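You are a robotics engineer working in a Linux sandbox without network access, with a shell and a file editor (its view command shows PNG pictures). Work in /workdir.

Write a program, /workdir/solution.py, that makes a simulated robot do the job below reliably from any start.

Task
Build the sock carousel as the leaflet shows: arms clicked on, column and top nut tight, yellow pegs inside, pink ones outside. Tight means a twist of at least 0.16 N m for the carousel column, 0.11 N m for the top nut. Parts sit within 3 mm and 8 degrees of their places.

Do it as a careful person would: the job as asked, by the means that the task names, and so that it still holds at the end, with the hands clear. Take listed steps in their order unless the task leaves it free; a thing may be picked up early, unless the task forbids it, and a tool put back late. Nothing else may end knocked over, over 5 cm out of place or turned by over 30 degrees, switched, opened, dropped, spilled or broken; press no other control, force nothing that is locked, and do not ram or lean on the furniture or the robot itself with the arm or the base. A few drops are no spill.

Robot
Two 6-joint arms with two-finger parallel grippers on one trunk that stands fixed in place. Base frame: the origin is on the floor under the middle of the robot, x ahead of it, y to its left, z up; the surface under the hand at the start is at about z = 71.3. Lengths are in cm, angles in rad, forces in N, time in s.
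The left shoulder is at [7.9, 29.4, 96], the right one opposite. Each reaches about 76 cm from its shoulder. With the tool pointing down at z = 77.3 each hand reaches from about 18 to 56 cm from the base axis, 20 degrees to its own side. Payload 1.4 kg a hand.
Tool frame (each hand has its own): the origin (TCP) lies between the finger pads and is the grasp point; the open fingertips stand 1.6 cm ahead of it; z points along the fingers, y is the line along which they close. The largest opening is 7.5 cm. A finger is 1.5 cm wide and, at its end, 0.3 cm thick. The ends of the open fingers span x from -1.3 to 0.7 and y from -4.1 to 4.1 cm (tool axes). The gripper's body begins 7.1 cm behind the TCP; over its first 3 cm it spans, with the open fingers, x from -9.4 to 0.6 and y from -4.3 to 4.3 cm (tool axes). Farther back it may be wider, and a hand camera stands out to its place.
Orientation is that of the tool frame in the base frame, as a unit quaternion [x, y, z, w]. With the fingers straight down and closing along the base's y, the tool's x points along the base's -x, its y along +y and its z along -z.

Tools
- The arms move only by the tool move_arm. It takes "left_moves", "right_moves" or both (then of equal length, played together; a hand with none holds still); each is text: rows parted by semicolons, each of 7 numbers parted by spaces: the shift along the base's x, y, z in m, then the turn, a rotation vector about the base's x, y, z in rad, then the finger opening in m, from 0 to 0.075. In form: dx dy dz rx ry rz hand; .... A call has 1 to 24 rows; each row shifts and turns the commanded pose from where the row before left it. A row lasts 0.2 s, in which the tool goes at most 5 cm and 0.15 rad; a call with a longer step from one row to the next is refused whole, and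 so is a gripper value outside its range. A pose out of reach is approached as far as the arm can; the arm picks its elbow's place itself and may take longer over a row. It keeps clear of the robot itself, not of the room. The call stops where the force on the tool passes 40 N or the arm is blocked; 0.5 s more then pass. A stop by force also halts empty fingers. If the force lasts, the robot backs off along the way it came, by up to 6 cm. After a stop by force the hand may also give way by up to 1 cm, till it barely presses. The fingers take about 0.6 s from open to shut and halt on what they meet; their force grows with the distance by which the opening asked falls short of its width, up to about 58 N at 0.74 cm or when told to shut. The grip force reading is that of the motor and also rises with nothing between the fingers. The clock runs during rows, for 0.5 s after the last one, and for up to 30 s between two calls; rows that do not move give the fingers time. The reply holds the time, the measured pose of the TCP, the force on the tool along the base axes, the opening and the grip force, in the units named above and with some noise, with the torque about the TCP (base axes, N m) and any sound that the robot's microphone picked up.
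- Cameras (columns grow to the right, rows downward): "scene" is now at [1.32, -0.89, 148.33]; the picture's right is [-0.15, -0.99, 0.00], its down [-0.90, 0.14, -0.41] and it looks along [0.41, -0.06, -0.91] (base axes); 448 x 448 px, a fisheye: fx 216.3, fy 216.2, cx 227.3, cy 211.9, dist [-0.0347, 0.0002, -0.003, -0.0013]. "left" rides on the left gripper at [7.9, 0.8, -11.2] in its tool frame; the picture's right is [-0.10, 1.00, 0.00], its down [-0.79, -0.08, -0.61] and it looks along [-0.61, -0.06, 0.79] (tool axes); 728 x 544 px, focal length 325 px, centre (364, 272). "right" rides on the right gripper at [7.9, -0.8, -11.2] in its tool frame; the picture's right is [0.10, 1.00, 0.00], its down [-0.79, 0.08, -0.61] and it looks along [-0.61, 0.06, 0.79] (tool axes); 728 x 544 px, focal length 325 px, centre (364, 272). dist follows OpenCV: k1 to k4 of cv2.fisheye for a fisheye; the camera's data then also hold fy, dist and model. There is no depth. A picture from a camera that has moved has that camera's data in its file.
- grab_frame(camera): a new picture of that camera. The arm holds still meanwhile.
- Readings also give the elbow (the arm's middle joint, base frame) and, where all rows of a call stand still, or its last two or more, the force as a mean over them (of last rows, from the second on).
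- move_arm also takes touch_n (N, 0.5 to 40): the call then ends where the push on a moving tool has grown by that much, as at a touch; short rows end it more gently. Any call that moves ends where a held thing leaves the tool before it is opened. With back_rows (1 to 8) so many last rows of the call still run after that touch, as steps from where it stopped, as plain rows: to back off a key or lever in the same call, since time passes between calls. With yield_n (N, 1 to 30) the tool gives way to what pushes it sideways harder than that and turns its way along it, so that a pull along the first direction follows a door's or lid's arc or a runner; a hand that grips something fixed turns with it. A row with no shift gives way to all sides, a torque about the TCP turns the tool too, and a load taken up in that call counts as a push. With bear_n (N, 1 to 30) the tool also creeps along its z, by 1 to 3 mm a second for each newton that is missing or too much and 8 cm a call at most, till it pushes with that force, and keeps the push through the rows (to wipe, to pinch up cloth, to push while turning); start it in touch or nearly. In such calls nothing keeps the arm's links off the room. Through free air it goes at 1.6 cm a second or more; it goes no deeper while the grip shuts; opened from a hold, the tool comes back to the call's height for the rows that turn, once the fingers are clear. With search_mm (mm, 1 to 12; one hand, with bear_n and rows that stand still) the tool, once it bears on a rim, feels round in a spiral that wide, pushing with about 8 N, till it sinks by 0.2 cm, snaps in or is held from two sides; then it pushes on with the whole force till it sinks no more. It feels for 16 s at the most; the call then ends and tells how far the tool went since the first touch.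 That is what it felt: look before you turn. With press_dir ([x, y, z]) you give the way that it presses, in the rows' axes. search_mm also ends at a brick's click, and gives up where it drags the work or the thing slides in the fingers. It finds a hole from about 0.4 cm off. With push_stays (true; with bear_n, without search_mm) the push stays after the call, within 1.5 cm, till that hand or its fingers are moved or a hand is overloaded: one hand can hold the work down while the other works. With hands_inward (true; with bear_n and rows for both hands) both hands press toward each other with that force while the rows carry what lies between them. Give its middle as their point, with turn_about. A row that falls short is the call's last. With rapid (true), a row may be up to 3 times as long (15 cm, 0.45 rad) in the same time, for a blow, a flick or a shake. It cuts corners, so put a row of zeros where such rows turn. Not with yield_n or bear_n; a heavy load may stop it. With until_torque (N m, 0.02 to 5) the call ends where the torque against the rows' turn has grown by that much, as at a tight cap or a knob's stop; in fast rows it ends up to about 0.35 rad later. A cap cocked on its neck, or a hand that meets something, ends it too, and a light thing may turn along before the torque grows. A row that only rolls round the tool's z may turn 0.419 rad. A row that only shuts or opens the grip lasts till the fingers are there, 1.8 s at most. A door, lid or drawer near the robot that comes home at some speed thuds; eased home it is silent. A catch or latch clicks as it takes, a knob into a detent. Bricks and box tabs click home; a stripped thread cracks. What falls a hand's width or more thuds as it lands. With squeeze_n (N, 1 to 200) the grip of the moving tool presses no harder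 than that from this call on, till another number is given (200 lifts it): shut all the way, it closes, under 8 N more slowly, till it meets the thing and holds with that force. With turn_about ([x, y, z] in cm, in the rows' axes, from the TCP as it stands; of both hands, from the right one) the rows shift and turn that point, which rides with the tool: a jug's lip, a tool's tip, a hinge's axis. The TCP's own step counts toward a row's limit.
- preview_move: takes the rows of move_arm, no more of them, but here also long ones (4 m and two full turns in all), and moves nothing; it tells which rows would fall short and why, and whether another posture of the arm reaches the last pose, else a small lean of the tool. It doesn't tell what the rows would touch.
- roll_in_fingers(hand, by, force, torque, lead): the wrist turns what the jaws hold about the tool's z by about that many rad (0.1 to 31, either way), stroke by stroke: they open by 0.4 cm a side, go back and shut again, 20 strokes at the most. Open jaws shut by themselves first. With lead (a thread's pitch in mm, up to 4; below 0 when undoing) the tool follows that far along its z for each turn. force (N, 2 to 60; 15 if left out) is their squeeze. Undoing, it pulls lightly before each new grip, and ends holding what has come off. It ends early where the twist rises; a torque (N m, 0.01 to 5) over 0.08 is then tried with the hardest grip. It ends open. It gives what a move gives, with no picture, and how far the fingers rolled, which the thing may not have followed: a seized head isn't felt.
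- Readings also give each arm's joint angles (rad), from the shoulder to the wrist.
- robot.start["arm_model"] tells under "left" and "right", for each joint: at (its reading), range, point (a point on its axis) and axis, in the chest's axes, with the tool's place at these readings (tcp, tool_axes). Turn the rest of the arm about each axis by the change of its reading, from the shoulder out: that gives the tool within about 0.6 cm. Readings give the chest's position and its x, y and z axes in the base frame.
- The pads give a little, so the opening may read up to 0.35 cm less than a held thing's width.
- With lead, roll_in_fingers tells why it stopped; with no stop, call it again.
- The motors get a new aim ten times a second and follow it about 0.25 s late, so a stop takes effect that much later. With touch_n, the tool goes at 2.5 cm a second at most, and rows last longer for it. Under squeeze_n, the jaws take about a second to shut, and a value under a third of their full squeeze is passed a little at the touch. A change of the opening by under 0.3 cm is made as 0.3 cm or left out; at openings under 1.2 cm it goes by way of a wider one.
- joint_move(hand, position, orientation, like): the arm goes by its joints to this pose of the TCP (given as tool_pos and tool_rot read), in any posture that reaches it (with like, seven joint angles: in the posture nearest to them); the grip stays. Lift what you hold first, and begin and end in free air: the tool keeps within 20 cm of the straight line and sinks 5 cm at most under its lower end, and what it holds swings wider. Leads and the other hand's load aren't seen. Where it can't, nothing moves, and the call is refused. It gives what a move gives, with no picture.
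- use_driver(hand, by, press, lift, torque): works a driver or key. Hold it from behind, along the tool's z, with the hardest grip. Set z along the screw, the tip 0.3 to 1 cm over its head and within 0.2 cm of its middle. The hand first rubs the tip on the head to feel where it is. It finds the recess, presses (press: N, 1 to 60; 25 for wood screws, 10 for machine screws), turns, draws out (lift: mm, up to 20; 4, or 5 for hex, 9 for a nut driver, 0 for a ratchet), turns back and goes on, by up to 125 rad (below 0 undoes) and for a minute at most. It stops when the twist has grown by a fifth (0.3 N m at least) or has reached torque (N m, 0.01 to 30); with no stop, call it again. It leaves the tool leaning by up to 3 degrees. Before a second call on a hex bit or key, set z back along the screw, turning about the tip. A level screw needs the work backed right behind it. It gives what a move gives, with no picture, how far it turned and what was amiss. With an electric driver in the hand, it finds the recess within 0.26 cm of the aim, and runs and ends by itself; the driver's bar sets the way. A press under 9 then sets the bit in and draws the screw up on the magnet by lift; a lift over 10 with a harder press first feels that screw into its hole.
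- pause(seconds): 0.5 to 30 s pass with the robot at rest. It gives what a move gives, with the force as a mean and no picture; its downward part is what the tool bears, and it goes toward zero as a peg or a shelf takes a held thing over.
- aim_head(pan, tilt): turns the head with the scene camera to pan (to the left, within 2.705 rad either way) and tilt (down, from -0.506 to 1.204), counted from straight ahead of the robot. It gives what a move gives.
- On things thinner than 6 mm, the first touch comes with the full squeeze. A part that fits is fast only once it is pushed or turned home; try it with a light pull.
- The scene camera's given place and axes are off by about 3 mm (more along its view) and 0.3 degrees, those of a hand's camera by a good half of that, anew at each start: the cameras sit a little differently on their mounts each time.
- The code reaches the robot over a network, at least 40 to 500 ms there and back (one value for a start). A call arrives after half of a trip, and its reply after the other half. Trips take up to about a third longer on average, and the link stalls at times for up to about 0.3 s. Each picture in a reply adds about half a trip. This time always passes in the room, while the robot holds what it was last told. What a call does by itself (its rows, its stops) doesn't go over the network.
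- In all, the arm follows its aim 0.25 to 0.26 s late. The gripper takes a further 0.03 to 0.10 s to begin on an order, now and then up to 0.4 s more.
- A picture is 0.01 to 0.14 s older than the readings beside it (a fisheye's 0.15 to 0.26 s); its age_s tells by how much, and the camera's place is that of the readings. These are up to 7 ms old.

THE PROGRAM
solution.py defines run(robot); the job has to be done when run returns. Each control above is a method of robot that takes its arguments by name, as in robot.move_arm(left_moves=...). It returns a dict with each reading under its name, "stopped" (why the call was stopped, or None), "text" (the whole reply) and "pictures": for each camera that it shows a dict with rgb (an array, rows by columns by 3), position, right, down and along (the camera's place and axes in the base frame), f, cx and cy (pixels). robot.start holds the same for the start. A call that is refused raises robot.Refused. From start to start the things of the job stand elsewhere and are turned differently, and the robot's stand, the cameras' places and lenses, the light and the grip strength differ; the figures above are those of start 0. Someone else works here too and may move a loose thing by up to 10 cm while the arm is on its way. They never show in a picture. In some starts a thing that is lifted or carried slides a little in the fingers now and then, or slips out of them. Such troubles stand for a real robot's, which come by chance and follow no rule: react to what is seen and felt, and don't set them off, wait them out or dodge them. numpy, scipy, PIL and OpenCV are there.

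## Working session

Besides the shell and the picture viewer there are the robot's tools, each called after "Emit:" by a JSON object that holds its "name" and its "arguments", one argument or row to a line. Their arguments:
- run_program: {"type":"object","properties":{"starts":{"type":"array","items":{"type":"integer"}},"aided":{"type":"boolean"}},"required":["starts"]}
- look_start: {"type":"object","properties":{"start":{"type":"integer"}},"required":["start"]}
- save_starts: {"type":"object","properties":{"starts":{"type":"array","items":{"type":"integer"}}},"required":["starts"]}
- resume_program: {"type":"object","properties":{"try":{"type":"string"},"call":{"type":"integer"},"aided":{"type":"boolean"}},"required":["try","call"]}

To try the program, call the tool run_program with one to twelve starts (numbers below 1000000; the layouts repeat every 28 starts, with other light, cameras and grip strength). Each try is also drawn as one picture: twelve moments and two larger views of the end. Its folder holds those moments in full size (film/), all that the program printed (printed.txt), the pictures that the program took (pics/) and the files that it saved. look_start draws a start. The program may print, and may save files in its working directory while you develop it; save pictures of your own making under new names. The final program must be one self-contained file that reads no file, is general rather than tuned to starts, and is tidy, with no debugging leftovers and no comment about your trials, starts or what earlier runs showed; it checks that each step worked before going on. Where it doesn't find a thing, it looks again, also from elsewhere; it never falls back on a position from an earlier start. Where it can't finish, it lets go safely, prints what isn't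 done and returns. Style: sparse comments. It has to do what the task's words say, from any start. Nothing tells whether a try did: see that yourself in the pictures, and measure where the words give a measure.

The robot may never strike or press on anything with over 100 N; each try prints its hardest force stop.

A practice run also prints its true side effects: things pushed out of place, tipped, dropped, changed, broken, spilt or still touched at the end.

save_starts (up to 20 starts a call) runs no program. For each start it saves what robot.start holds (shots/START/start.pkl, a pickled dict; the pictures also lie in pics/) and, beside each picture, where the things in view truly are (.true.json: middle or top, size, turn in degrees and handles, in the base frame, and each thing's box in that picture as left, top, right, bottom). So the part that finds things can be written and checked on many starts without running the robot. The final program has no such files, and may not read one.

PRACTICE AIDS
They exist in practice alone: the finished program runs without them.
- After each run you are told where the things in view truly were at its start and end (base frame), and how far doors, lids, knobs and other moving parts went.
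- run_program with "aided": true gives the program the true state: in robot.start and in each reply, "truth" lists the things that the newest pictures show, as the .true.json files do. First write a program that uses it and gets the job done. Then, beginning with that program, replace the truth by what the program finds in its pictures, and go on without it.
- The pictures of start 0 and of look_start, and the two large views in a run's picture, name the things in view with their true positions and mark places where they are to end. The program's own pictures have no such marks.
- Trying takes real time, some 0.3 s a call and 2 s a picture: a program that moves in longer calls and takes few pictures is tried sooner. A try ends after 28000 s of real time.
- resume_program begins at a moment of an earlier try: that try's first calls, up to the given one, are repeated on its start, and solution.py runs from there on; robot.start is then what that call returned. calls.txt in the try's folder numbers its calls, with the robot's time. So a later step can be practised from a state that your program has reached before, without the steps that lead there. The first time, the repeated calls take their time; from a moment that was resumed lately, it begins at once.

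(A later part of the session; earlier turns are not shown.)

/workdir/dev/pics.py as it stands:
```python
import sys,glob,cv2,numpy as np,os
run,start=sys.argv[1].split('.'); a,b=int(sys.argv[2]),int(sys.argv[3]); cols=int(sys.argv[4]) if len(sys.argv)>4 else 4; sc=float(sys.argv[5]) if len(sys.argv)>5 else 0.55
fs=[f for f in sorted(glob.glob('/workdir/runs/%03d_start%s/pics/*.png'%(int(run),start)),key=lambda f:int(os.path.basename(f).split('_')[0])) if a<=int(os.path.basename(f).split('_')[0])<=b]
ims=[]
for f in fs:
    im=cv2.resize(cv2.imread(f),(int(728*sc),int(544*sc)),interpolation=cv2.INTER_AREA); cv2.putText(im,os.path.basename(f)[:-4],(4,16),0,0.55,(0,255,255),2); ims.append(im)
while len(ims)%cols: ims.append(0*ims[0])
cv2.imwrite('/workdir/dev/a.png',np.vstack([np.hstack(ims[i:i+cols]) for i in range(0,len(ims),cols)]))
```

```bash
cd /workdir && sed -n 420,712p solution.py
```

```text
        for side, finger in FINGERS.items():
            self.cover(finger, tool @ pose(side * opening / 2 * Y), 0.13)


def crop(image, corner, size):
    return cv2.warpAffine(image.astype(np.float32), np.float32([[1, 0, -corner[0]], [0, 1, -corner[1]]]),
                          (int(size[0]), int(size[1])), flags=cv2.INTER_NEAREST)


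def find_edges(picture, pixels, normals, reach):
    """Distance along each normal to the nearest strong edge, and its strength. Blur is even only in linear light."""
    steps = np.arange(-reach - 2, reach + 2.01, 0.5)
    along = np.c_[-normals[:, 1], normals[:, 0]]
    profile = 0
    for side in (-1, 0, 1):
        at = np.float32(pixels[:, None] + steps[:, None] * normals[:, None] + side * along[:, None])
        profile = profile + cv2.remap(picture.rgb, at[..., 0], at[..., 1], cv2.INTER_LINEAR) / 3
    rise, steps = length(profile[:, 4:] - profile[:, :-4]) * 95 / picture.light, steps[2:-2]
    peak = np.zeros_like(rise)
    peak[:, 1:-1] = (rise[:, 1:-1] >= rise[:, :-2]) & (rise[:, 1:-1] > rise[:, 2:])
    best = (rise * peak * np.exp(-0.8 * (steps / reach) ** 2)).argmax(1).clip(1, len(steps) - 2)
    rows, linear = np.arange(len(best)), profile ** picture.gamma
    a, b, c = (length(linear[rows, best + k + 4] - linear[rows, best + k]) for k in (-1, 0, 1))
    return steps[best] + (0.25 * (a - c) / np.minimum(a - 2 * b + c, -1e-6)).clip(-0.8, 0.8), (rise * peak)[rows, best]


def edge_rows(picture, shape, frame, reach):
    """For each visible edge point: its miss in pixels, how a nudge of the shape moves it, strength and share."""
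    eye = point(inverse(frame), picture.eye)
    points, directions, share = shape.edges(eye, 4 * length(eye - shape.middle) / picture.focal)
    points, directions = carry(frame, points), directions @ frame[:3, :3].T
    keep = picture.shows(points, shape)
    if keep.sum() < 6:
        return np.zeros(0), np.zeros((0, 6)), np.zeros(0), np.zeros(0)
    points, directions = points[keep], directions[keep]
    pixels = picture.project(points)
    along = unit(picture.project(points + 1e-3 * directions) - pixels)
    normals = np.c_[-along[:, 1], along[:, 0]]
    miss, strength = find_edges(picture, pixels, normals, reach)
    slope = np.c_[normals * picture.focal, -(normals * (pixels - picture.centre)).sum(1)]
    slope = slope / picture.depth(points)[:, None] @ picture.camera[:3, :3].T
    return miss, np.c_[slope, np.cross(points - frame[:3, 3], slope)], strength, share[keep]


def stiffness(spread, axes=np.eye(3)):
    return both(axes) @ np.diag(1.0 / np.square(spread)) @ both(axes).T


@dataclass
class Fit:
    """frame with the information and pull of the edges about it, and the share of edges that were met."""
    frame: np.ndarray
    information: np.ndarray
    pull: np.ndarray
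    met: float
    count: float


def fit(pictures, shape, start, prior, centre=None, reaches=(5, 4, 3, 2, 2)):
    """Moves a shape from start until its edges lie on those of the pictures; prior holds it to centre."""
    frame, centre = start, start if centre is None else centre
    for reach in reaches:
        miss, rows, strength, share = map(np.concatenate, zip(*(edge_rows(p, shape, frame, reach) for p in pictures)))
        step, rest = np.zeros(6), miss
        for _ in range(4):
            weight = share * np.minimum(strength / 25, 1) ** 2 / (1 + (3 * rest / reach) ** 2) ** 2
            information, pull = rows.T @ (rows * weight[:, None]), rows.T @ (weight * miss)
            step = np.linalg.solve(information + prior, pull + prior @ gap(centre, frame))
            rest = miss - rows @ step
        frame = nudge(frame, step)
    met = (share * (np.abs(rest) < 0.9) * np.minimum(strength / 15, 1)).sum() / (share.sum() + 1)
    return Fit(frame, information, pull - information @ step, met, share.sum())


def agreement(picture, shape, frame, reach):
    """How well the shape's edges, as they stand, lie on edges of the picture."""
    miss, _, strength, share = edge_rows(picture, shape, frame, reach)
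    return (share * np.tanh(strength / 15) * np.exp(-2 * (miss / reach) ** 2)).sum() / (share.sum() + 10)


def hunt(picture, shape, frame, reach):
    """The few poses up to reach across the picture in which the shape's edges agree best."""
    ticks = np.linspace(-reach, reach, 11)
    trials = shifted(frame, np.array(list(product(ticks, ticks))) @ picture.camera[:3, :2].T)
    return sorted(trials, key=lambda trial: -agreement(picture, shape, trial, 5))[:4]


def coverage(picture, kind, frame):
    """Shares of the outline in view and of the right colour, and of its border of that colour and on known ground."""
    if picture.depth(carry(frame, kind.shape.corners)).min() < 2:
        return 0, 0, 0, 0
    corner, size = picture.window(kind.shape, frame, 8)
    body = picture.draw(kind.shape, frame, corner, size)
    core = grow(picture.draw(kind.shape, frame, corner, size, holes=True), -1)
    border = grow(body, 5) & ~grow(body, 2)
    free, colour, table, props = (crop(mask, corner, size) > 0 for mask in
                                  (picture.free, picture.masks[kind.colour], picture.masks['table'], picture.props))

    def share(mask, region):
        return (mask & region).sum() / (region.sum() + 1e-3)
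    ground = share(table | props, border & (free | props))
    return share(free, body), share(colour, core & free), share(colour, border & free), ground


def match_outline(picture, kind, frames, evidence, reach):
    """Slides each pose's outline over the evidence; gives the best score and shift in pixels for each."""
    middle = picture.project(point(frames[0], kind.shape.middle))
    extent = max(np.abs(picture.project(carry(frame, kind.shape.corners)) - middle).max() for frame in frames[::2])
    scale = min(1.0, 30 / extent)
    half, reach = int(extent * scale) + 5, int(reach * scale) + 2
    corner = middle + 0.5 - (half + reach) / scale
    warp = np.float32([[scale, 0, (0.5 - corner[0]) * scale - 0.5], [0, scale, (0.5 - corner[1]) * scale - 0.5]])
    patch = cv2.warpAffine(evidence, warp, (2 * (half + reach),) * 2)
    found = []
    for frame in frames:
        body = picture.draw(kind.shape, frame, corner + reach / scale, (2 * half, 2 * half), scale, holes=True)
        border = grow(body, 3) & ~body
        template = np.float32(body / (body.sum() + 1) - border / (border.sum() + 1))
        _, score, _, best = cv2.minMaxLoc(cv2.matchTemplate(patch, template, cv2.TM_CCORR))
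        found.append((score, (np.array(best) - reach) / scale))
    return found


def snap(picture, kind, frame, reach):
    """Slides a pose sideways by up to reach, until its outline covers the part's colour."""
    colour, table = (picture.masks[name] & picture.free for name in (kind.colour, 'table'))
    middle = point(frame, kind.shape.middle)
    if picture.depth(carry(frame, kind.shape.corners)).min() < 2:
        return frame
    (score, shift), = match_outline(picture, kind, [frame], np.float32(colour + 0.45 * ~(colour | table)),
                                    reach * picture.focal / picture.depth(middle))
    return shifted(frame, picture.cast(picture.project(middle) + shift, middle[2]) - middle) if score > 0.4 else frame


@dataclass
class Sighting:
    kind: Kind
    frame: np.ndarray
    fit: Fit
    score: float
    seen: float
    vote: float
    perched: bool
    part: 'Part' = None


def lying_at(kind, rest, yaw, place, lift=0.0):
    frame = kind.shape.on_table(about(Z, yaw) @ rest)
    return shifted(frame, (place - point(frame, kind.shape.middle)) * (X + Y) + lift * Z)


def in_block(picture, place):
    return any(shape is BLOCK.shape and (np.abs(point(inverse(frame), place)) < shape.corners.max(0) - 0.9)[:2].all()
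               for shape, frame, _ in picture.covers)


def guesses(picture, kind, evidence, pixel, reach, area, perched):
    every_yaw = max((turns for _, turns, _ in kind.rests), key=len)
    for rest, turns, handicap in [(tilt, every_yaw, 0.12) for tilt in kind.perches] if perched else kind.rests:
        height = point(kind.shape.on_table(rest), kind.shape.middle)[2]
        lift = max(0, TABLE + 2.4 - height) if perched else 0
        place = picture.cast(pixel, height + lift)
        if not kind.shape.radius + 1 < picture.depth(place) < (40 if perched or kind is ARM and handicap else 150):
            continue
        first = lying_at(kind, rest, 0, place, lift)
        if not 0.3 < area / (picture.draw(kind.shape, first).sum() + 1) < 6:
            continue
        frames = pose(place) @ about(Z, np.array(turns)) @ pose(-place) @ first
        found = match_outline(picture, kind, frames, evidence, reach)
        best = np.argmax([score for score, _ in found])
        if found[best][0] > 0.35:
            middle, standing_peg = pixel + found[best][1], rest is UPRIGHT and kind in PEGS.values()
            if standing_peg and in_block(picture, picture.cast(middle, height + BLOCK_FLOOR)):
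                lift = BLOCK_FLOOR
            frame = lying_at(kind, rest, turns[best], picture.cast(middle, height + lift), lift)
            yield frame, handicap
            if kind is COLUMN and len(turns) > 1:
                place = point(frame @ END_FOR_END, kind.shape.middle)
                yield lying_at(kind, rest, turns[best] + PI, place, lift), handicap


END_FOR_END = pose(COLLAR_TOP * Z, PI * X)
COLUMN_BODY = Shape().solid(ring(1.65, 0), ring(1.65, COLLAR_TOP))


def spindle_sign(picture, frame):
    """Positive if the column's thin spindle is seen where this pose has it, negative if it is seen to be missing."""
    axis = carry(frame, np.outer(np.linspace(COLLAR_TOP + 0.15, SPINDLE_TOP - 0.2, 12), Z))
    lanes = axis + np.outer([0, -0.5, 0.5], unit(np.cross(frame[:3, 2], axis[0] - picture.eye)))[:, None]
    index, pixels, masks = picture.index(lanes), picture.project(lanes), picture.masks
    hidden = grow(picture.draw(COLUMN_BODY, frame), 1) | masks['pink'] | masks['yellow'] | masks['wood']
    shown = (picture.shows(lanes.reshape(-1, 3)).reshape(3, -1) & ~hidden[index]).all(0)
    along = unit(pixels[0, -1] - pixels[0, 0])
    miss, strength = find_edges(picture, pixels[1:].reshape(-1, 2), np.tile([-along[1], along[0]], (24, 1)), 2.5)
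    edges = (np.tanh(strength / 20) * np.exp(-(miss / 2) ** 2)).reshape(2, -1).sum(0)
    return shown @ (edges - 0.7 - 0.5 * (masks['table'] | masks['teal'])[index][0]) / max(shown.sum(), 6)


def match_holes(picture, frame):
    """An arm's pose near frame, perhaps end for end, in which its bright top and dark holes match best."""
    grid = np.dstack(np.meshgrid(np.arange(-80, 81), np.arange(-24, 25), ARM_TOP * 10)) / 10
    face = np.abs(grid[12:-12, 28:-28, :2])
    pattern = np.float32((face < [ARM_END, 0.85]).all(2)) * 0.6 + 0.4
    for rim, _ in ARM.shape.holes:
        pattern[(np.abs(grid[12:-12, 28:-28] - rim.mean(0)) <= np.ptp(rim, axis=0) / 2 + 0.01).all(2)] = 0
    options = []
    for trial in frame @ about(Z, np.linspace(-0.2, 0.2, 11)):
        spots = carry(trial, grid)
        at = np.float32(picture.project(spots))
        light = cv2.remap(picture.rgb, at[..., 0], at[..., 1], cv2.INTER_LINEAR).min(2)
        shown = picture.free[picture.index(spots)] & (light > 0)
        light = np.float32(np.where(shown, light, 0.8 * np.percentile(light * shown, 90)))
        for flip in (0, 1):
            scores = cv2.matchTemplate(light, pattern[:, ::1 - 2 * flip].copy(), cv2.TM_CCOEFF)
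            _, score, _, best = cv2.minMaxLoc(scores)
            options.append((score, trial @ pose([best[0] / 10 - 2.8, best[1] / 10 - 1.2, 0], PI * flip * Z)))
    return max(options, key=lambda option: option[0])[1]


def judge(picture, kind, guess, handicap, slack, perched=False):
    """Fits and scores a guess; one that is perched may take any height and tilt."""
    guess, give = match_holes(picture, guess) if kind is ARM and guess[2, 2] > 0.5 else guess, slack + 2 * perched
    prior = stiffness([1 + perched, 1 + perched, 0.03 + give, *[0.005 + give / 12] * 2, 0.3])
    result = fit([picture], kind.shape, guess, prior, reaches=(7, 6) * perched + (5, 4, 3, 2, 2))
    seen, inside, outside, ground = coverage(picture, kind, result.frame)
    score = (inside - outside + result.met) / 2 - handicap - max(0, 0.25 - ground) * 2 - max(0, 0.7 - seen)
    score -= 0.03 * ((result.frame[2, 3] - guess[2, 3]) / (0.1 + give)) ** 2
    score -= 0.2 * perched * max(0, TABLE - 0.5 - carry(result.frame, kind.shape.corners)[:, 2].min())
    vote = 0.0
    if kind is COLUMN and guess[2, 2] < 0.5:
        vote = spindle_sign(picture, result.frame) - spindle_sign(picture, result.frame @ END_FOR_END)
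    middle = point(result.frame, kind.shape.middle)
    place = picture.cast(picture.project(middle), point(guess, kind.shape.middle)[2])
    frame = about(Z, gap(result.frame, guess)[5]) @ guess
    frame = result.frame if perched else shifted(frame, place - point(frame, kind.shape.middle))
    return Sighting(kind, frame, result, score + 0.1 * min(vote, 0), seen, vote, perched)


def is_credible(sighting):
    """An unusual pose needs better evidence."""
    if sighting.kind.on_edge(sighting.frame):
        return sighting.score > 0.75
    return not sighting.perched or min(sighting.seen, sighting.fit.met) > 0.72


def against_leaflet(picture, room, slack):
    """A column that has rolled up to the leaflet is white on white, so its edges alone have to tell."""
    places = carry(room.leaflet, box_points((-2.2, -LEAFLET_HALF, 1.6), (-0.8, LEAFLET_HALF, 1.6), 0.71))
    frames = [lying_at(COLUMN, COLUMN.rests[0][0], heading(side * room.leaflet[:3, 1]), place)
              for place in places[picture.shows(places) & (picture.depth(places) < 40)] for side in (-1, 1)]
    frames.sort(key=lambda frame: -agreement(picture, COLUMN.shape, frame, 5))
    options = [judge(picture, COLUMN, frame, 0, slack) for frame in frames[:5]]
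    options = [replace(one, score=one.fit.met) for one in options if min(one.fit.met, one.seen) > 0.72 and one.vote > 0]
    return sorted(options, key=lambda option: option.score)[-1:]


def detect(picture, room, slack, kinds, strays=(), tumbled=False):
    """The parts on the table in a picture whose camera is known to within slack. Strays may also be perched, and
    an arm that has tumbled may lie on its edge."""
    sightings = []
    for colour in dict.fromkeys(kind.colour for kind in kinds):
        mask = picture.masks[colour] & picture.free
        if colour == 'white':
            mask &= ~picture.draw(LEAFLET, room.leaflet)
        mask = grow(grow(grow(mask, 1), -2), 1)
        evidence = np.float32(mask) + 0.45 * (~picture.free | picture.masks['pink'] | picture.masks['yellow']) * ~mask
        evidence = cv2.GaussianBlur(np.float32(evidence), (0, 0), 0.7)
        for _ in range(3):
            count, labels, boxes, centres = cv2.connectedComponentsWithStats(np.uint8(mask))
            for k in range(1, count):
                area, reach, blob, options = boxes[k, 4], boxes[k, 2:4].max() / 2, labels == k, []
                if area < 50 or not room.holds(picture.cast(centres[k], TABLE + 1), -1.5 - 2 * slack):
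                    continue
                for perched, kind in [(False, kind) for kind in kinds] + [(True, kind) for kind in strays]:
                    if kind.colour == colour and not (perched and any(option.score > 0.8 for option in options)):
                        for guess, handicap in guesses(picture, kind, evidence, centres[k], reach, area, perched):
                            options.append(judge(picture, kind, guess, handicap, slack, perched))
                            enough = not tumbled or max(option.score for option in options) > 0.88
                            if kind is ARM and not perched and enough:
                                break
                best = max(filter(is_credible, options), key=lambda option: option.score, default=None)
                if best and best.score > 0.5 and room.holds(best.frame[:3, 3], -0.5 - 2 * slack):
                    sightings.append(best)
                    taken = grow(picture.draw(best.kind.shape, best.fit.frame), 3)
                    evidence[taken] = np.minimum(evidence[taken], 0.3)
                    blob &= taken
                mask &= ~blob
            mask = grow(grow(mask, -2), 2)
    if COLUMN in strays and all(sighting.kind is not COLUMN for sighting in sightings):
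        sightings += against_leaflet(picture, room, slack)
    return sightings
```

```bash
cd /workdir && sed -n 2254,2560p solution.py
```

```text
# ---------------------------------------------------------------- building

def regard_load(hand, picture):
    """Finds how the part sits in the fingers; it can slide and swivel between the pads."""
    load, pads = hand.load, hand.here @ pose(0.7 * Z)
    shape, scene, last = load.kind.shape, picture.tinted(load.kind.colour), hand.here @ load.seat

    def fit_from(start, centre):
        arm = lever(pads[:3, 3] - centre[:3, 3])
        prior = arm.T @ stiffness([0.2, 0.06, 0.15, 0.02, 0.06, 0.02], pads[:3, :3]) @ arm
        return fit([scene], shape, start, prior, centre, (7, 5, 4, 3, 2, 2))

    def merit(option):
        depths = [picture.depth(point(frame, shape.middle)) for frame in (option.frame, last)]
        return agreement(scene, shape, option.frame, 3) - 0.1 * np.ptp(depths)
    result = fit_from(last, hand.here @ load.taken)
    good, gain = (0.88, 0.05) if load.kind is ARM else (0.7, 0.1)
    if result.met < good:
        slips = [pads @ pose([0.3 * x, 0, 0.3 * z], 0.1 * turn * Y) @ inverse(pads) @ last
                 for x, z, turn in product(range(-3, 4), repeat=3)]
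        slips.sort(key=lambda frame: -agreement(scene, shape, frame, 4))
        other = max((fit_from(slip, slip) for slip in slips[:5]), key=merit)
        if merit(other) > merit(result) + gain:
            result, load.taken = other, inverse(hand.here) @ other.frame
    load.seat = inverse(hand.here) @ result.frame
    return result.met


def skew_of(arm, slot):
    """How far an arm on its pin is turned from straight out, by where the hub's middle lies and by the hub's turn.
    The latter counts only as far as it agrees, since the fingers may hide the pins."""
    skew = point(inverse(arm) @ slot, (PIN_HOLE - PIN_RADIUS) * X)[1] / PIN_RADIUS
    return skew + np.clip(gap(arm, slot)[5] - skew, -0.04, 0.04) / 2


class Hunch:
    """Guesses at how far a slot truly lies from where it is seen. A picture tells least along its line of sight."""
    GRID = np.array(list(product(np.linspace(-3, 3, 25), *[np.linspace(-3, 3, 7)] * 2)))

    def __init__(self, sight, weights):
        self.errors = self.GRID @ [0.2 * sight, 0.045 * X, 0.045 * Y] - 0.05 * sight
        self.odds, self.weights, self.heights = (1 + self.GRID ** 2 / 6).prod(1) ** -3.5, weights, []

    def chance(self, misses):
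        return np.exp(-length(misses @ self.weights) ** 2 / 2)

    def best(self):
        fitness = 0.05 + np.exp(-(np.mean(self.heights or [0], 0) / 0.08) ** 2 / 2)
        shares = self.chance(self.errors[:, None] - self.errors) * self.odds * fitness
        return np.average(self.errors, 0, shares[shares.sum(1).argmax()])

    def landed(self, aimed, seen):
        """The load has come down on the rim; it was aimed, and is seen, this far from the rim's middle."""
        misses = seen - self.errors
        self.heights.append(misses[:, 2] + 0.1 * self.chance(misses / 2))
        self.odds *= (1 - 0.7 * self.chance(misses)) * (1 - 0.5 * self.chance(aimed - self.errors))


SWEEP = 1.8


@dataclass
class Thread:
    """knob: the height at which the part is turned. twist: the reading when it is tight, joint friction included."""
    knob: float
    strokes: int
    twist: float


THREADS = {COLUMN: Thread(7.5, 7, 0.42), NUT: Thread(2.2, 12, 0.36)}


# poses from which an arm falls to where it lies: over its end, with its other face up, and off its edge
LEANING = np.array([about(Z, turn) @ pose(-side * ARM_END * X, -side * slope * Y)
                    @ pose([side * ARM_END, 0, ARM_TOP], PI * X)
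                    for turn, side, slope in product((0, PI), (-1, 1), (1.1, 1.22))])
TIPPED = pose(1.3 * Z) @ about(X, yaws(4, 2 * PI) + PI / 4) @ pose(-ARM_TOP / 2 * Z)


def fallen(frame):
    flat = max(frame @ inverse(np.vstack([LEANING[:4], TIPPED])), key=lambda option: option[2, 2])
    return lying_at(ARM, UPRIGHT, heading(flat[:3, 0]), flat[:3, 3])


def cheapest(moves):
    return min((move.cost for move in moves), default=np.inf)


class Builder(Workplace):
    def confirm(self, picture, part, guess, planned, slack):
        """The motion that takes the part from planned to where this picture has it, near guess. A flat view does not
        tell how a standing peg is turned."""
        kind, corners = part.kind, carry(part.frame, part.kind.shape.corners)
        others = [(other.kind.shape, guess @ inverse(kind.like(part.frame, guess)) @ other.frame)
                  for other in self.map.parts if other is not part]
        others += [(CHEST, UPRIGHT), (LEAFLET, self.room.leaflet)] + self.carousel.pieces()
        others = [(shape, frame) for shape, frame in others
                  if shape.hides(carry(inverse(frame), corners), point(inverse(frame), picture.eye)).any()]
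        scene = picture.covered(others, 0.05)
        sighting = judge(scene, kind, guess, 0, 0.2)
        if sighting.fit.met < 0.65:
            nearby = judge(scene, kind, snap(scene, kind, guess, 1.5), 0, 0.2)
            sighting = max(sighting, nearby, key=lambda one: one.fit.met)
        seen, inside = coverage(scene, kind, sighting.fit.frame)[:2]
        frame = shifted(sighting.frame, point(sighting.fit.frame - sighting.frame, kind.shape.middle))
        if kind in PEGS.values() and part.upright and unit(picture.eye - part.middle)[2] < 0.4:
            frame = nudge(frame, gap(kind.like(guess, frame), frame) * [0, 0, 0, 1, 1, 1])
        if part not in self.map.parts or sighting.fit.met < 0.45 or sighting.fit.met + max(inside, 0.25) < 1.05:
            if part in self.map.parts and others and seen < 0.35 and part.looks > 2:
                return kind.like(guess, planned) @ inverse(planned)
            part.merit *= 0.8 if inside > 0.2 else 0.5
        elif self.map.agrees(replace(part, frame=frame), planned, slack):
            return kind.like(frame, planned) @ inverse(planned)
        else:
            self.map.put(kind, shifted(sighting.frame, (part.rest - sighting.frame)[2, 3] * Z), 0.6, part)
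        raise Trouble('the %s is not where it was' % kind.name)

    def approach(self, move, way, opening):
        """Comes to within way of a grip and looks at the part again; gives the motion that mends the plan."""
        hand, part, planned = move.hand, move.part, move.part.frame
        self.travel(hand, hand.joints_for(shifted(move.source @ move.grip.frames[0], way)), opening)
        picture = self.scan(hand)
        picture.camera, guess = hand.here @ hand.lens(), part.frame
        for seen, relative, _ in picture.view.notes:
            if seen is part:
                guess = shifted(guess, point(picture.camera @ relative - guess, part.kind.shape.middle))
        return self.confirm(picture, part, guess, planned, 1.3)

    def opening_for(self, move):
        """A part that is gripped askew needs a wider opening, as far as its neighbours leave room for that."""
        hand, part, heights = move.hand, move.part, self.heights(move.part)
        joints = hand.joints_for(move.source @ move.grip.frames[0] @ pose(np.outer([0, 1.5, 3.6, 6], -Z)))
        askew = abs(gap(part.kind.like(move.source, part.frame), part.frame)[5])

        def room(play):
            outside = heights.arm_clearance(hand, joints, hand_points(move.grip.openings(play)[0])).min()
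            return min(outside + 0.2, play / 2 - 0.6 * askew, 0.9)
        return move.grip.widths[0] + max((1.9, 2.3, 2.7, 3.1), key=room)

    def pick(self, move):
        hand, part, grip = move.hand, move.part, move.grip.frames[0]
        planned, tool = part.frame, move.source @ grip
        motion = self.approach(move, -6 * tool[:3, 2], self.opening_for(move))
        for slack in (1.1, 0.5):
            hand.settle(motion @ tool @ pose(-2.4 * Z), 0.3, 3)
            before = motion @ planned
            motion = self.confirm(hand.look(), part, before, before, slack) @ motion
            if length(point(motion @ planned - before, part.kind.shape.middle)) < 0.7:
                break
        tool = motion @ tool
        # this posture is shunned from now on, unless the grip takes
        hand.failures.append(hand.joints_for(move.source @ grip))
        if not hand.slide(tool, 0.8):
            raise Trouble('something is in the way of the %s' % part.kind.name)
        hand.settle(tool, 0.3, 3)
        if length(gap(tool, hand.here)[:3]) > 0.7:
            raise Trouble('the fingers do not get round the %s' % part.kind.name)
        hand.stay(1, 0, squeeze_n=200)
        self.map.parts.remove(part)
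        if part.kind in PEGS.values() and part.upright and move.index is None:
            move = move.settled(hand.width)
        step = gap(inverse(hand.here) @ tool, UPRIGHT) * [1, 0, 1, 0, 1, 0]
        seat = pose(step[:3], step[3:]) @ inverse(move.grip.frames[0])
        hand.load = Load(part.kind, seat, seat, move.grip.widths[0], move)
        hand.check_load()
        hand.failures.pop()
        hand.lift(4)
        hand.check_load()

    def drag(self, move):
        hand, part, handle = move.hand, move.part, move.handle
        tool = self.approach(move, 4 * Z, 0.0) @ move.source @ move.grip.frames[0]
        hand.settle(shifted(tool, 1.3 * Z), 0.25, 3)
        hand.failures.append(hand.joints)
        hand.slide(shifted(tool, 0.25 * bool(handle.hooks) * unit(move.way)), 0.4, push=0.8 * handle.push)
        start, self.tumbled = hand.here, self.tumbled or part.kind is ARM
        hand.slide(shifted(tool, move.way / handle.share), 0.6, push=handle.push)
        self.map.put(part.kind, shifted(part.frame, handle.share * (hand.here - start)[:3, 3] * (X + Y)), 0.55, part)
        hand.lift(4, 0.8)
        self.scan(hand)
        if any(length(other.middle - part.middle) < 0.25 * length(move.way) for other in self.map.of(part.kind)):
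            raise Trouble('the %s does not follow the fingertips' % part.kind.name)
        hand.failures.pop()

    def let_go(self, hand, way):
        hand.stay(2, hand.load.width + 1.2)
        hand.load = None
        hand.slide(shifted(hand.here, 1.5 * unit(way)), 0.8)
        hand.slide(shifted(hand.here, way - 1.5 * unit(way)))

    def set_down(self, hand, target):
        """Puts the load on the table, as nearly at target as the way it sits in the fingers allows."""
        load, heights = hand.load, self.heights()

        def best_tool():
            exact, planned = target @ inverse(load.seat), target @ load.move.grip.frames[0]
            tools = nudge(exact, np.outer(np.linspace(0, 1, 8), gap(planned, exact)))
            lowest = carry(tools, load.points)[..., 2].min(1)
            tools = shifted(tools, np.outer(lowest[0] - lowest, Z))
            joints = hand.joints_for(shifted(tools[:, None], np.outer([0, 0.3, 3], Z)))
            free = heights.arm_clearance(hand, joints[:, 1:], hand_points(hand.width)).all(1)
            fits = (hand.leeway(joints) > 0).all(1) * (1 + free)
            return tools[fits.argmax() if fits.any() else -1]
        self.travel(hand, hand.joints_for(shifted(best_tool(), 3 * Z)))
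        hand.check_load()
        self.tumbled |= regard_load(hand, hand.look()) < 0.6 and load.kind is ARM
        tool = best_tool()
        hand.settle(shifted(tool, 0.7 * Z), 0.15, 3)
        if carry(tool, load.points)[:, 2].min() < TABLE + 1.5:
            hand.land(tool)
        frame = shifted(target, (hand.here @ load.seat - target)[:3, 3] * (X + Y))
        falls = load.kind is ARM and frame[2, 2] < 0.9 and not ARM.on_edge(frame)
        if load.kind is ARM and self.upturned is not None:
            self.upturned = None if falls else frame[:3, 3]
        self.tumbled |= falls
        self.map.put(load.kind, fallen(frame) if falls else frame, 0.7)
        self.let_go(hand, -6 * hand.here[:3, 2] if falls or hand.here[2, 2] > -0.54 else 5 * Z)
        self.scan(hand)

    def aim_load(self, hand, index, turn, free=True):
        """Looks at the carousel, and at the load while that hangs free; gives the pose of the load's slot."""
        hand.check_load()
        picture, kind = hand.look(), hand.load.kind
        if free and regard_load(hand, picture) < (0.58 if kind is ARM else 0.45):
            raise Trouble('the %s is not held as it should be' % kind.name)
        held = hand.here @ hand.load.seat
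        picture.cover(kind.shape, held, 0.1)
        slot = kind.like(self.carousel.sight(picture, kind, index, turn), held)
        return slot

    def line_up(self, hand, index, offset):
        """Brings the load's lip to just above the rim of its slot, offset from where that is seen; gives this rim."""
        kind, fitting = hand.load.kind, FITTINGS[hand.load.kind]
        for look in range(5):
            rim = shifted(self.aim_load(hand, index, 0.2 * (look == 0)), fitting.entry * Z + offset) @ pose(fitting.lip)
            tip = hand.load.seat @ pose(fitting.lip)
            over = (hand.here @ tip - rim)[:3, 3]
            if over[2] < -0.1 and length(over[:2]) < 0.35:
                return rim
            if not hand.reaches(shifted(rim, np.outer([1, fitting.rest - fitting.entry], Z)) @ inverse(tip)).all():
                raise Trouble('the %s is held too much askew' % kind.name)
            aim = tip, rim, 0.45, fitting.weights
            miss = length(hand.miss(*aim)[0])
            if look and miss < 0.7 + 0.25 * look:
                break
            if miss > 4:
                hand.settle(shifted(rim, (1.1 if over[2] > 1.4 else 0.55) * Z) @ inverse(tip), 0.3, 2)
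            if miss <= 4 or over[2] <= 1.4:
                hand.trim(*aim)
        if length(hand.miss(*aim)[0]) > 4:
            raise Trouble('the %s does not come in line' % kind.name)
        return rim

    def insert(self, hand, index):
        """Dips the load past the rim of its slot and takes it home; learns from each landing on the rim."""
        load, fitting = hand.load, FITTINGS[hand.load.kind]
        sight = unit(hand.here[:3] @ (load.seat @ pose(fitting.lip) - hand.lens())[:, 3])
        hunch = Hunch(sight, self.carousel.slot(load.kind, index)[:3, :2] @ fitting.weights[:2, :2])
        is_peg = load.kind in PEGS.values()
        for dips in range(10):
            error = hunch.best()
            rim, tip = self.line_up(hand, index, error), load.seat @ pose(fitting.lip)
            hand.dip(tip, (hand.here @ tip - rim)[2, 3] + (1.1 if is_peg else 0.85))
            slot, tip = self.aim_load(hand, index, 0.1, load.kind is COLUMN), load.seat @ pose(fitting.lip)
            seen = (hand.here @ tip - slot @ pose(fitting.lip))[:3, 3] - fitting.entry * Z
            sunk = min((error - seen)[2], (rim - hand.here @ tip)[2, 3])
            entered = sunk > (0.12 if is_peg or load.kind is COLUMN else 0.3)
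            if entered and self.take_home(hand, index, shifted(slot, error), sunk > 0.3 or dips > 2):
                return
            hunch.landed(error, seen)
            hand.dip(tip, min((hand.here @ tip - rim)[2, 3], 0) - 0.7)
        raise Trouble('the %s does not go in' % load.kind.name)

    def take_home(self, hand, index, slot, sure):
        """Brings a load that seems to have entered down to its seat; tells whether it went."""
        kind, fitting = hand.load.kind, FITTINGS[hand.load.kind]
        tool = shifted(slot, fitting.rest * Z) @ inverse(hand.load.seat)
        if kind in PEGS.values():
            return self.press(hand, tool, sure) < PEG_NECK - 1.5
        if kind is not ARM:
            return hand.land(tool) < max(fitting.entry - fitting.rest - 0.55, 0.3)
        left = (self.square(hand, index, slot) - hand.here @ hand.load.seat) @ [*fitting.lip, 1]
        if not self.click(hand, shifted(hand.here, left[2] * Z)):
            if self.tumbled or self.doubt > 2:
                # an arm looks the same from both faces, but it clicks only the right way up
                self.upturned = hand.here[:3, 3]
                hand.failures.pop()
            raise Trouble('the arm does not click')
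        self.carousel.skews[index] = skew_of(hand.here @ hand.load.seat, self.aim_load(hand, index, 0.1, False))
        return True

    def square(self, hand, index, slot):
        """Turns an arm on its pin until it points straight out, since it stays as it clicks on."""
        tip = hand.load.seat @ pose(FITTINGS[ARM].lip)
        for count in range(7):
            turn = np.r_[0, 0, 0, gap(slot, hand.here @ tip)[3:5], -skew_of(hand.here @ hand.load.seat, slot)]
            if abs(turn[5]) < 0.025 + 0.004 * count * (1 + 0.3 * self.doubt) or 'snap' in hand.heard:
                return slot
            hand.trim(tip, nudge(hand.here @ tip, turn), 0, SQUARE, tries=2)
            slot = self.aim_load(hand, index, 0.1, False)
        raise Trouble('the arm does not come square')

    @staticmethod
    def click(hand, tool):
        """Presses harder and harder until the snap is heard."""
        joints = np.tile(hand.joints_for(tool), (2, 1))
        for push in (6, 12, 17, 22, 27, 32):
```

```bash
cd /workdir && sed -n 2740,3019p solution.py
```

```text
        """Half a turn with a light grip; tells whether the part ran freely. At full stretch the pads swivel on it."""
        def turning(rolls):
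            swivels = pose(0.8 * Z) @ about(Y, -0.015 * np.arange(12)) @ pose(-0.8 * Z)
            joints = hand.joints_for(tool @ about(Z, rolls)[:, None] @ swivels)
            return joints[np.arange(len(rolls)), np.minimum(hand.leeway(joints * [1, 1, 1, 1, 1, 0]), 0.1).argmax(1)]
        hand.slide(tool @ about(Z, -SWEEP))
        if (hand.here - tool)[2, 3] < -0.2:
            hand.settle(tool @ about(Z, -SWEEP), 0.2, 1)
        hand.stay(1, 0, squeeze_n=22)
        if abs(hand.width - GRIPS[kind].widths[0]) > 0.6:
            hand.stay(1, opening)
            self.carousel.unchecked = [(kind, 0)]
            raise Trouble('there is nothing to turn')
        rolls = np.linspace(-SWEEP, SWEEP, 15)[1:]
        free = hand.follow(turning(rolls), 2, rapid=True, until_torque=0.11) and hand.torque[2] < 0.2
        hand.stay(1, opening)
        if free:
            hand.follow(turning(rolls[::-1] - 0.25), rapid=True)
        return free

    @staticmethod
    def tighten(hand, tool, opening, twist):
        """Winds the wrist up slowly with a firm grip, holding the part down; tells whether it bore the twist."""
        start = tool @ about(Z, -SWEEP)
        hand.slide(start)
        hand.settle(start, 0.2, 2)
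        hand.stay(1, 0, squeeze_n=200)
        start, tight = hand.here, False
        for roll in np.arange(0, 0.5, 0.015):
            hand.follow(hand.joints_for(start @ about(Z, [roll, roll])), 8)
            tight = hand.torque[2] > twist
            if tight or roll > 0.15 and hand.torque[2] < 0.17:
                break
        hand.follow(np.tile(hand.joints, (2, 1)) - 0.01 * np.eye(6)[5])
        hand.stay(2, opening)
        return tight

    def add(self, kind):
        if not self.search(kind, 1, 12):
            # one that seemed to have come off may be in its place after all
            if kind in self.carousel.missed:
                for index in self.carousel.free(kind):
                    self.carousel.add(kind, index)
            raise Trouble('the %s is not to be seen' % kind.name)
        move = (not self.carousel.count(ARM) and self.rescue()) or self.choose(kind)
        for again in (True, True, False):
            if move.spin:
                self.turn_hub(move.spin)
                move = self.choose(kind, again)
        self.carry_out(move)

    def carry_out(self, move):
        if not move.grip.widths[0]:
            return self.drag(move)
        self.pick(move)
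        if self.follow_foot():
            raise Trouble('the carousel has been moved')
        if move.index is None:
            self.set_down(move.hand, move.hand.load.move.target)
        else:
            self.mount(move)

    def put_back(self, hand):
        """Sets the load down where that is easiest, be it where it came from."""
        load, heights, options = hand.load, self.heights(), []
        stages = list(self.stages(load.kind, load.move.source, heights))
        for frame in [load.move.source] * (not load.move.part.perched) + list(self.random.permutation(stages)[:80]):
            cost, target = self.access(hand, variants(load.kind, frame), load.move.grip, heights, False)
            if np.isfinite(cost[0]) and heights.clearance(carry(frame, cloud(load.kind.shape, 0.8)) + 0.2 * Z) >= 0.3:
                options.append((2 * cost[0] + 0.2 * self.remoteness(frame[:3, 3]) - 2 * frame[2, 2], target[0]))
        if not options:
            raise Trouble('no room to put the %s down' % load.kind.name)
        self.set_down(hand, min(options, key=lambda option: option[0])[1])

    def recover(self):
        """Empties the hands, lifts them clear and takes stock."""
        if self.carousel:
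            self.follow_foot()
        for hand in self.hands:
            kind, low = hand.load and hand.load.kind, self.heights().clearance(carry(hand.here, hand.points())) < 2
            if kind and not hand.holds():
                self.tumbled |= kind is ARM
                hand.stay(2, max(hand.width, hand.load.width) + 1.2)
                hand.load = None
            if low:
                hand.lift(4, 0.8)
            if hand.load:
                self.put_back(hand)
            elif kind or low:
                self.scan(hand)
            if kind:
                self.search(kind, self.loose(kind), 5)
        if self.carousel and self.carousel.lost:
            self.park(self.hands)
            self.carousel.frame = snap(self.overview(), FOOT, self.carousel.frame, 13)
            self.carousel.lost = False

    def attempt(self, step, *arguments):
        """Tries a step until it goes through."""
        for count in range(14):
            self.doubt = min(count, 6)
            try:
                if count:
                    self.recover()
                return step(*arguments)
            except (Trouble, ValueError, self.robot.Refused) as trouble:
                print('Trying again:', trouble)
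        raise Trouble('too many setbacks')

    def look_round(self):
        self.take_in(self.overview(), 0.3)
        for hand in self.hands:
            self.survey(hand, 8)
        for kind in KINDS[:-1]:
            self.search(kind, kind.count, 4)
        if not self.map.sure(FOOT):
            raise Trouble('the foot is not to be seen')
        foot = self.map.sure(FOOT)[0]
        self.map.parts.remove(foot)
        self.carousel = Carousel(foot.middle)

    def next_step(self):
        """Does the next thing that the leaflet asks for; tells whether all is built and checked."""
        if not self.carousel:
            return self.look_round()
        if self.carousel.unchecked:
            return self.check()
        for kind in FITTINGS:
            if self.loose(kind):
                return self.add(kind)
            if kind in THREADS and kind not in self.tight:
                return self.screw(kind)
        self.carousel.unchecked = [entry for entry in self.carousel.filled if entry[0] in (NUT, *PEGS.values())]
        self.check()
        return len(self.tight) == len(THREADS)

    def build(self):
        for _ in range(70):
            if self.attempt(self.next_step):
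                return self.park(self.hands)
        raise Trouble('it takes too many steps')

    def give_up(self):
        """Puts down what is held, draws the hands back and tells what is left to do."""
        for step in (self.recover, lambda: self.park(self.hands)):
            with suppress(Trouble, ValueError, self.robot.Refused):
                step()
        left = ['%s (%d)' % (kind.name, self.loose(kind)) for kind in FITTINGS if self.loose(kind)]
        left += ['tightening the ' + kind.name for kind in THREADS if kind not in self.tight]
        return ', '.join(left) or 'the last check'

    def endings(self, kind, free, grips, may_spin):
        """For each hand and grip, the best way to hold a part at one of the free slots, be it with the hub spun."""
        carousel, fitting, best = self.carousel, FITTINGS[kind], {}
        spun, rise = carousel.spun, max(4, fitting.hover + 0.4)
        for angle in wrap(yaws(12, 2 * PI)) if may_spin and kind in ON_HUB and carousel.count(ARM) else [0.0]:
            carousel.spun = about(Z, angle + heading(spun[:3, 0]))
            heights, fee = self.heights(), (SPIN + 0.2 * abs(angle)) * bool(angle)
            goals = np.array([variants(kind, shifted(carousel.slot(kind, index), fitting.rest * Z)) for index in free])
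            for hand in self.hands:
                costs, targets = self.access(hand, goals.reshape(-1, 4, 4), grips, heights, False, rise)
                costs += grips.costs + fee + self.doubt * self.random.random(len(costs))
                for k in np.flatnonzero(np.isfinite(costs)):
                    index = free[length(goals[:, 0, :3, 3] - targets[k][:3, 3]).argmin()]
                    if (hand, k) not in best or costs[k] < best[hand, k].cost:
                        best[hand, k] = Move(costs[k], None, hand, grips[[k]], None, targets[k], index, angle)
        carousel.spun = spun
        return list(best.values())

    def topplings(self, part):
        """For each hand and grip, the best way to hold an arm on the table so that it falls over."""
        heights, ends = self.heights(part), []
        flat = lying_at(ARM, UPRIGHT, heading(part.frame[:3, 0]), part.middle)
        poses, grips = (TIPPED, EDGE_GRIPS) if ARM.on_edge(part.frame) else (LEANING, END_GRIPS)
        frames = (np.array([flat, *self.stages(ARM, flat, heights)])[:, None] @ poses).reshape(-1, 4, 4)
        for hand, height in product(self.hands, (0, 1.2)):
            costs, targets = self.access(hand, shifted(frames, height * Z), grips, heights, False)
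            ends += [Move(costs[k] + 6 * height, None, hand, grips[[k]], None, targets[k])
                     for k in np.flatnonzero(np.isfinite(costs))]
        return ends

    def choose(self, kind, may_spin=True):
        """The next move toward fitting a part of this kind: straight, else by a new grip, else by clearing room."""
        parts = self.map.sure(kind)[:self.loose(kind)]
        if kind is ARM and self.upturned is not None:
            parts = [min(parts, key=lambda part: length(part.middle - self.upturned))]
            ends = self.topplings(parts[0])
        elif all(kind.on_edge(part.frame) for part in parts):
            parts, ends = parts[:1], self.topplings(parts[0])
        else:
            ends = self.endings(kind, self.carousel.free(kind), GRIPS[kind], may_spin)
        if not ends:
            raise Trouble('no hand can put the %s in its place' % kind.name)
        parts = {part: self.heights(part) for part in parts}
        options = (move for part in parts for move in self.direct(part, ends, parts[part]))
        moves = list(islice((move for move in sorted(options, key=lambda option: option.cost)
                             if any(self.direct(move.part, [move], self.heights(move.part, spin=move.spin)))), 1))
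        if cheapest(moves) > DETOUR + 2.5 + self.doubt:
            for part, heights in parts.items():
                def onward(frame):
                    moved = replace(part, frame=frame)
                    costs = [cheapest(self.direct(moved, ends, heights)), FAR + self.remoteness(moved.middle)]
                    if kind in PEGS.values() and not moved.upright:
                        costs += [12 + self.pick_costs(hand, moved, RAISING, heights)[0].min() for hand in self.hands]
                    return min(costs)
                moves += self.detours(part, onward)
                if cheapest(moves) > 9:
                    moves += self.shifts(part, onward)
        for part in parts:
            if cheapest(moves) >= FAR:
                moves += self.clearings(part) + (self.uncoverings(part) if may_spin else [])
        if not moves:
            for part in parts:
                part.looks = 0
            raise Trouble('no hand can take hold of the %s' % kind.name)
        return min(moves, key=lambda move: move.cost)

    def uncoverings(self, part):
        """Turns of the hub that let a hand get at a part under its arms."""
        def effort(spin):
            return self.grip_cost(part, self.heights(part, spin=spin))
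        if length(part.middle - self.carousel.frame[:3, 3]) > 24 or effort(0) < FAR:
            return []
        spins = wrap(yaws(24, 2 * PI))
        efforts = np.array([effort(spin) for spin in spins])
        costs = SPIN + 0.5 * np.abs(spins) + efforts + 0.1 * (np.roll(efforts, 1) + np.roll(efforts, -1))
        return [Move(cost, part, None, None, None, None, spin=spin) for cost, spin in zip(costs, spins) if cost < FAR]

    def rescue(self):
        """A move for a part that the finished carousel would shut in, if there is one."""
        for part in self.map.parts:
            if part.kind in (NUT, *ON_HUB) and length(part.middle - self.carousel.frame[:3, 3]) < 24:
                outlook = self.outlook(part)
                moves = self.detours(part, outlook) if outlook(part.frame) > 4 else []
                if cheapest(moves) < FAR:
                    return min(moves, key=lambda move: move.cost)
        return None

    def turn_hub(self, angle):
        """Leads an arm round between the open fingers, by as much of angle as a hand can."""
        carousel, heights, options = self.carousel, self.heights(), []
        surroundings = Heights(self.ground)
        turns = carousel.turned(np.linspace(0, angle, 13))
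        for hand, (kind, index) in product(self.hands, carousel.filled):
            if kind is ARM:
                frame = carousel.slot(ARM, index)
                costs = self.access(hand, frame[None], STRADDLES, heights, False)[0] + STRADDLES.costs
                for cost, grip in zip(costs, STRADDLES.frames):
                    joints = hand.joints_for(shifted(turns[:, None] @ frame @ grip, np.outer([0, 4], Z)))
                    steps = np.cumprod(surroundings.arm_clearance(hand, joints, hand_points(3.5)).min(1) >= 1).sum()
                    options.append((cost - 0.5 * steps, steps, hand, index, grip))
        cost, steps, hand, index, grip = min(options, key=lambda option: option[0])
        if not np.isfinite(cost) or steps < 3:
            raise Trouble('no hand can turn the hub')
        self.travel(hand, hand.joints_for(shifted(carousel.slot(ARM, index) @ grip, 4 * Z)), 3.5)
        tool = self.aim_at(hand, ARM, index, 0.2) @ grip
        hand.settle(shifted(tool, 2.5 * Z), 0.3, 2)
        hand.slide(tool)
        angle *= (steps - 1) / 12
        joints = hand.joints_for(carousel.turned(np.linspace(0, angle, int(abs(angle) / 0.1) + 2)) @ tool)
        hand.follow(joints[np.cumprod(hand.leeway(joints) > -0.02) > 0])
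        carousel.spun = about(Z, angle) @ carousel.spun
        hand.lift(4)
        self.aim_at(hand, ARM, index, 0.4)

    def aim_at(self, hand, kind, index, turn):
        picture = hand.look()
        slot = self.carousel.sight(picture, kind, index, turn)
        return slot


def run(robot):
    builder = None
    try:
        builder = Builder(robot)
        builder.build()
    except (Trouble, ValueError, robot.Refused) as trouble:
        print('Stopped: %s. Not done: %s.' % (trouble, builder.give_up() if builder else 'everything'))
    else:
        print('Not seen to sit home: %s.' % ', '.join(builder.unseen) if builder.unseen else 'The carousel is built.')
```

```bash
cd /workdir && cat dev/go; cat dev/build.py | head -60; ls dev/*.py | head -80; grep -n "confirm" dev/src/h_build.py; sed -n '/def confirm/,/def approach/p' dev/src/h_build.py
```

```text
#!/bin/bash
# dev/go [RUN CALL [code]] : build solution.py that resumes from a saved state (or runs from the start)
cd /workdir
if [ -n "$1" ]; then d=$(ls -d runs/$(printf %03d ${1%%.*})_start$( [[ $1 == *.* ]] && echo ${1##*.} || echo '*')); echo $d; boot="robot,W=boot(robot,'/workdir/$d/state_$2.pkl')"; else boot="robot=Logged(robot); W=WORK[0]=Builder(robot)"; fi
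cat > /tmp/main.py <<EOT
def run(robot):
    $boot
    try:
        ${3:-W.build()}
    except Exception: traceback.print_exc(file=sys.stdout)
    robot.save()
EOT
python3 dev/build.py dev/devrun.py dev/xlib.py /tmp/x.py /tmp/main.py && python3 -c "import solution" && python3 -m pyflakes solution.py 2>/dev/null | head
import glob,sys,types
def source(extra=()):
    return ''.join(open(f).read() for f in sorted(glob.glob('/workdir/dev/src/[a-z]_*.py'))+list(extra))
def module():
    open('/workdir/dev/lib.py','w').write(source())
if __name__=='__main__':
    module(); open('/workdir/solution.py','w').write(source(sys.argv[1:]).rstrip()+'\n')
dev/an1.py
dev/armdb.py
dev/ba0.py
dev/ba1.py
dev/base.py
dev/brief.py
dev/build.py
dev/calfit.py
dev/calls.py
dev/cmp.py
dev/colstat.py
dev/devrun.py
dev/dips.py
dev/dips2.py
dev/ed.py
dev/endpegs.py
dev/events.py
dev/explore1.py
dev/explore2.py
dev/explore3.py
dev/explore4.py
dev/explore5.py
dev/explore6.py
dev/film.py
dev/final.py
dev/final071.py
dev/final085.py
dev/final095.py
dev/final_main.py
dev/fit0.py
dev/footseq.py
dev/helddb.py
dev/heldstat.py
dev/inspdb.py
dev/inspsum.py
dev/insptest.py
dev/inspview.py
dev/jl.py
dev/joints.py
dev/kin.py
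dev/lay.py
dev/lib.py
dev/lint.py
dev/lying.py
dev/maperr.py
dev/models0.py
dev/mounts.py
dev/moved.py
dev/moves.py
dev/near.py
dev/notes.py
dev/nutdb.py
dev/ortho.py
dev/ov.py
dev/ov0.py
dev/ovs.py
dev/pegdb.py
dev/pics.py
dev/plot.py
dev/pnp.py
dev/rect.py
dev/relyaw.py
dev/replay.py
dev/resurvey.py
dev/rotdb.py
dev/sheet.py
dev/shots.py
dev/sim.py
dev/slant.py
dev/st.py
dev/sum.py
dev/survey.py
dev/t_a.py
dev/t_bias.py
dev/t_col.py
dev/t_foot.py
dev/t_held.py
dev/t_held2.py
dev/t_lie.py
dev/t_map.py
322:    def confirm(self, picture, part, guess, planned, slack):
340:        trace('confirm', kind.name, sighting.fit.met, sighting.fit.count, inside, seen, gap(frame, planned), gap(frame, sighting.frame)[:3])
360:        return self.confirm(picture, part, guess, planned, 1.3)
381:            motion = self.confirm(hand.look(), part, before, before, slack) @ motion
    def confirm(self, picture, part, guess, planned, slack):
        """The motion that takes the part from planned to where this picture has it, near guess. A flat view does not
        tell how a standing peg is turned."""
        kind, corners = part.kind, carry(part.frame, part.kind.shape.corners)
        others = [(other.kind.shape, guess @ inverse(kind.like(part.frame, guess)) @ other.frame)
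                  for other in self.map.parts if other is not part]
        others += [(CHEST, UPRIGHT), (LEAFLET, self.room.leaflet)] + self.carousel.pieces()
        others = [(shape, frame) for shape, frame in others
                  if shape.hides(carry(inverse(frame), corners), point(inverse(frame), picture.eye)).any()]
        scene = picture.covered(others, 0.05)
        sighting = judge(scene, kind, guess, 0, 0.2)
        if sighting.fit.met < 0.65:
            nearby = judge(scene, kind, snap(scene, kind, guess, 1.5), 0, 0.2)
            sighting = max(sighting, nearby, key=lambda one: one.fit.met)
        seen, inside = coverage(scene, kind, sighting.fit.frame)[:2]
        frame = shifted(sighting.frame, point(sighting.fit.frame - sighting.frame, kind.shape.middle))
        if kind in PEGS.values() and part.upright and unit(picture.eye - part.middle)[2] < 0.4:
            frame = nudge(frame, gap(kind.like(guess, frame), frame) * [0, 0, 0, 1, 1, 1])
        trace('confirm', kind.name, sighting.fit.met, sighting.fit.count, inside, seen, gap(frame, planned), gap(frame, sighting.frame)[:3])
        if part not in self.map.parts or sighting.fit.met < 0.45 or sighting.fit.met + max(inside, 0.25) < 1.05:
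            if part in self.map.parts and others and seen < 0.35 and part.looks > 2:
                return kind.like(guess, planned) @ inverse(planned)
            part.merit *= 0.8 if inside > 0.2 else 0.5
        elif self.map.agrees(replace(part, frame=frame), planned, slack):
            return kind.like(frame, planned) @ inverse(planned)
        else:
            self.map.put(kind, shifted(sighting.frame, (part.rest - sighting.frame)[2, 3] * Z), 0.6, part)
        raise Trouble('the %s is not where it was' % kind.name)

    def approach(self, move, way, opening):
```

```bash
cd /workdir && for s in 165 168; do echo $s; ls runs/096_start$s/pics | grep scene.png | tr '\n' ' '; echo; done
```

```text
165
000_scene.png 008_scene.png 009_scene.png 073_scene.png 099_scene.png 126_scene.png 250_scene.png 279_scene.png 309_scene.png 342_scene.png 390_scene.png 395_scene.png 410_scene.png 425_scene.png 464_scene.png 491_scene.png 515_scene.png 625_scene.png 654_scene.png 685_scene.png 725_scene.png 758_scene.png 791_scene.png 839_scene.png 877_scene.png 
168
000_scene.png 008_scene.png 009_scene.png 070_scene.png 094_scene.png 232_scene.png 271_scene.png 304_scene.png 307_scene.png 315_scene.png 343_scene.png 366_scene.png 390_scene.png 421_scene.png 456_scene.png 491_scene.png 511_scene.png 541_scene.png 654_scene.png 701_scene.png 758_scene.png 801_scene.png 825_scene.png 847_scene.png 876_scene.png 916_scene.png 955_scene.png 990_scene.png 
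```

```bash
cd /workdir && python3 dev/pics.py 96.165 335 440 6 0.42 && cp dev/a.png dev/b.png && python3 dev/pics.py 96.168 296 500 8 0.32
```

```text
(no output)
```

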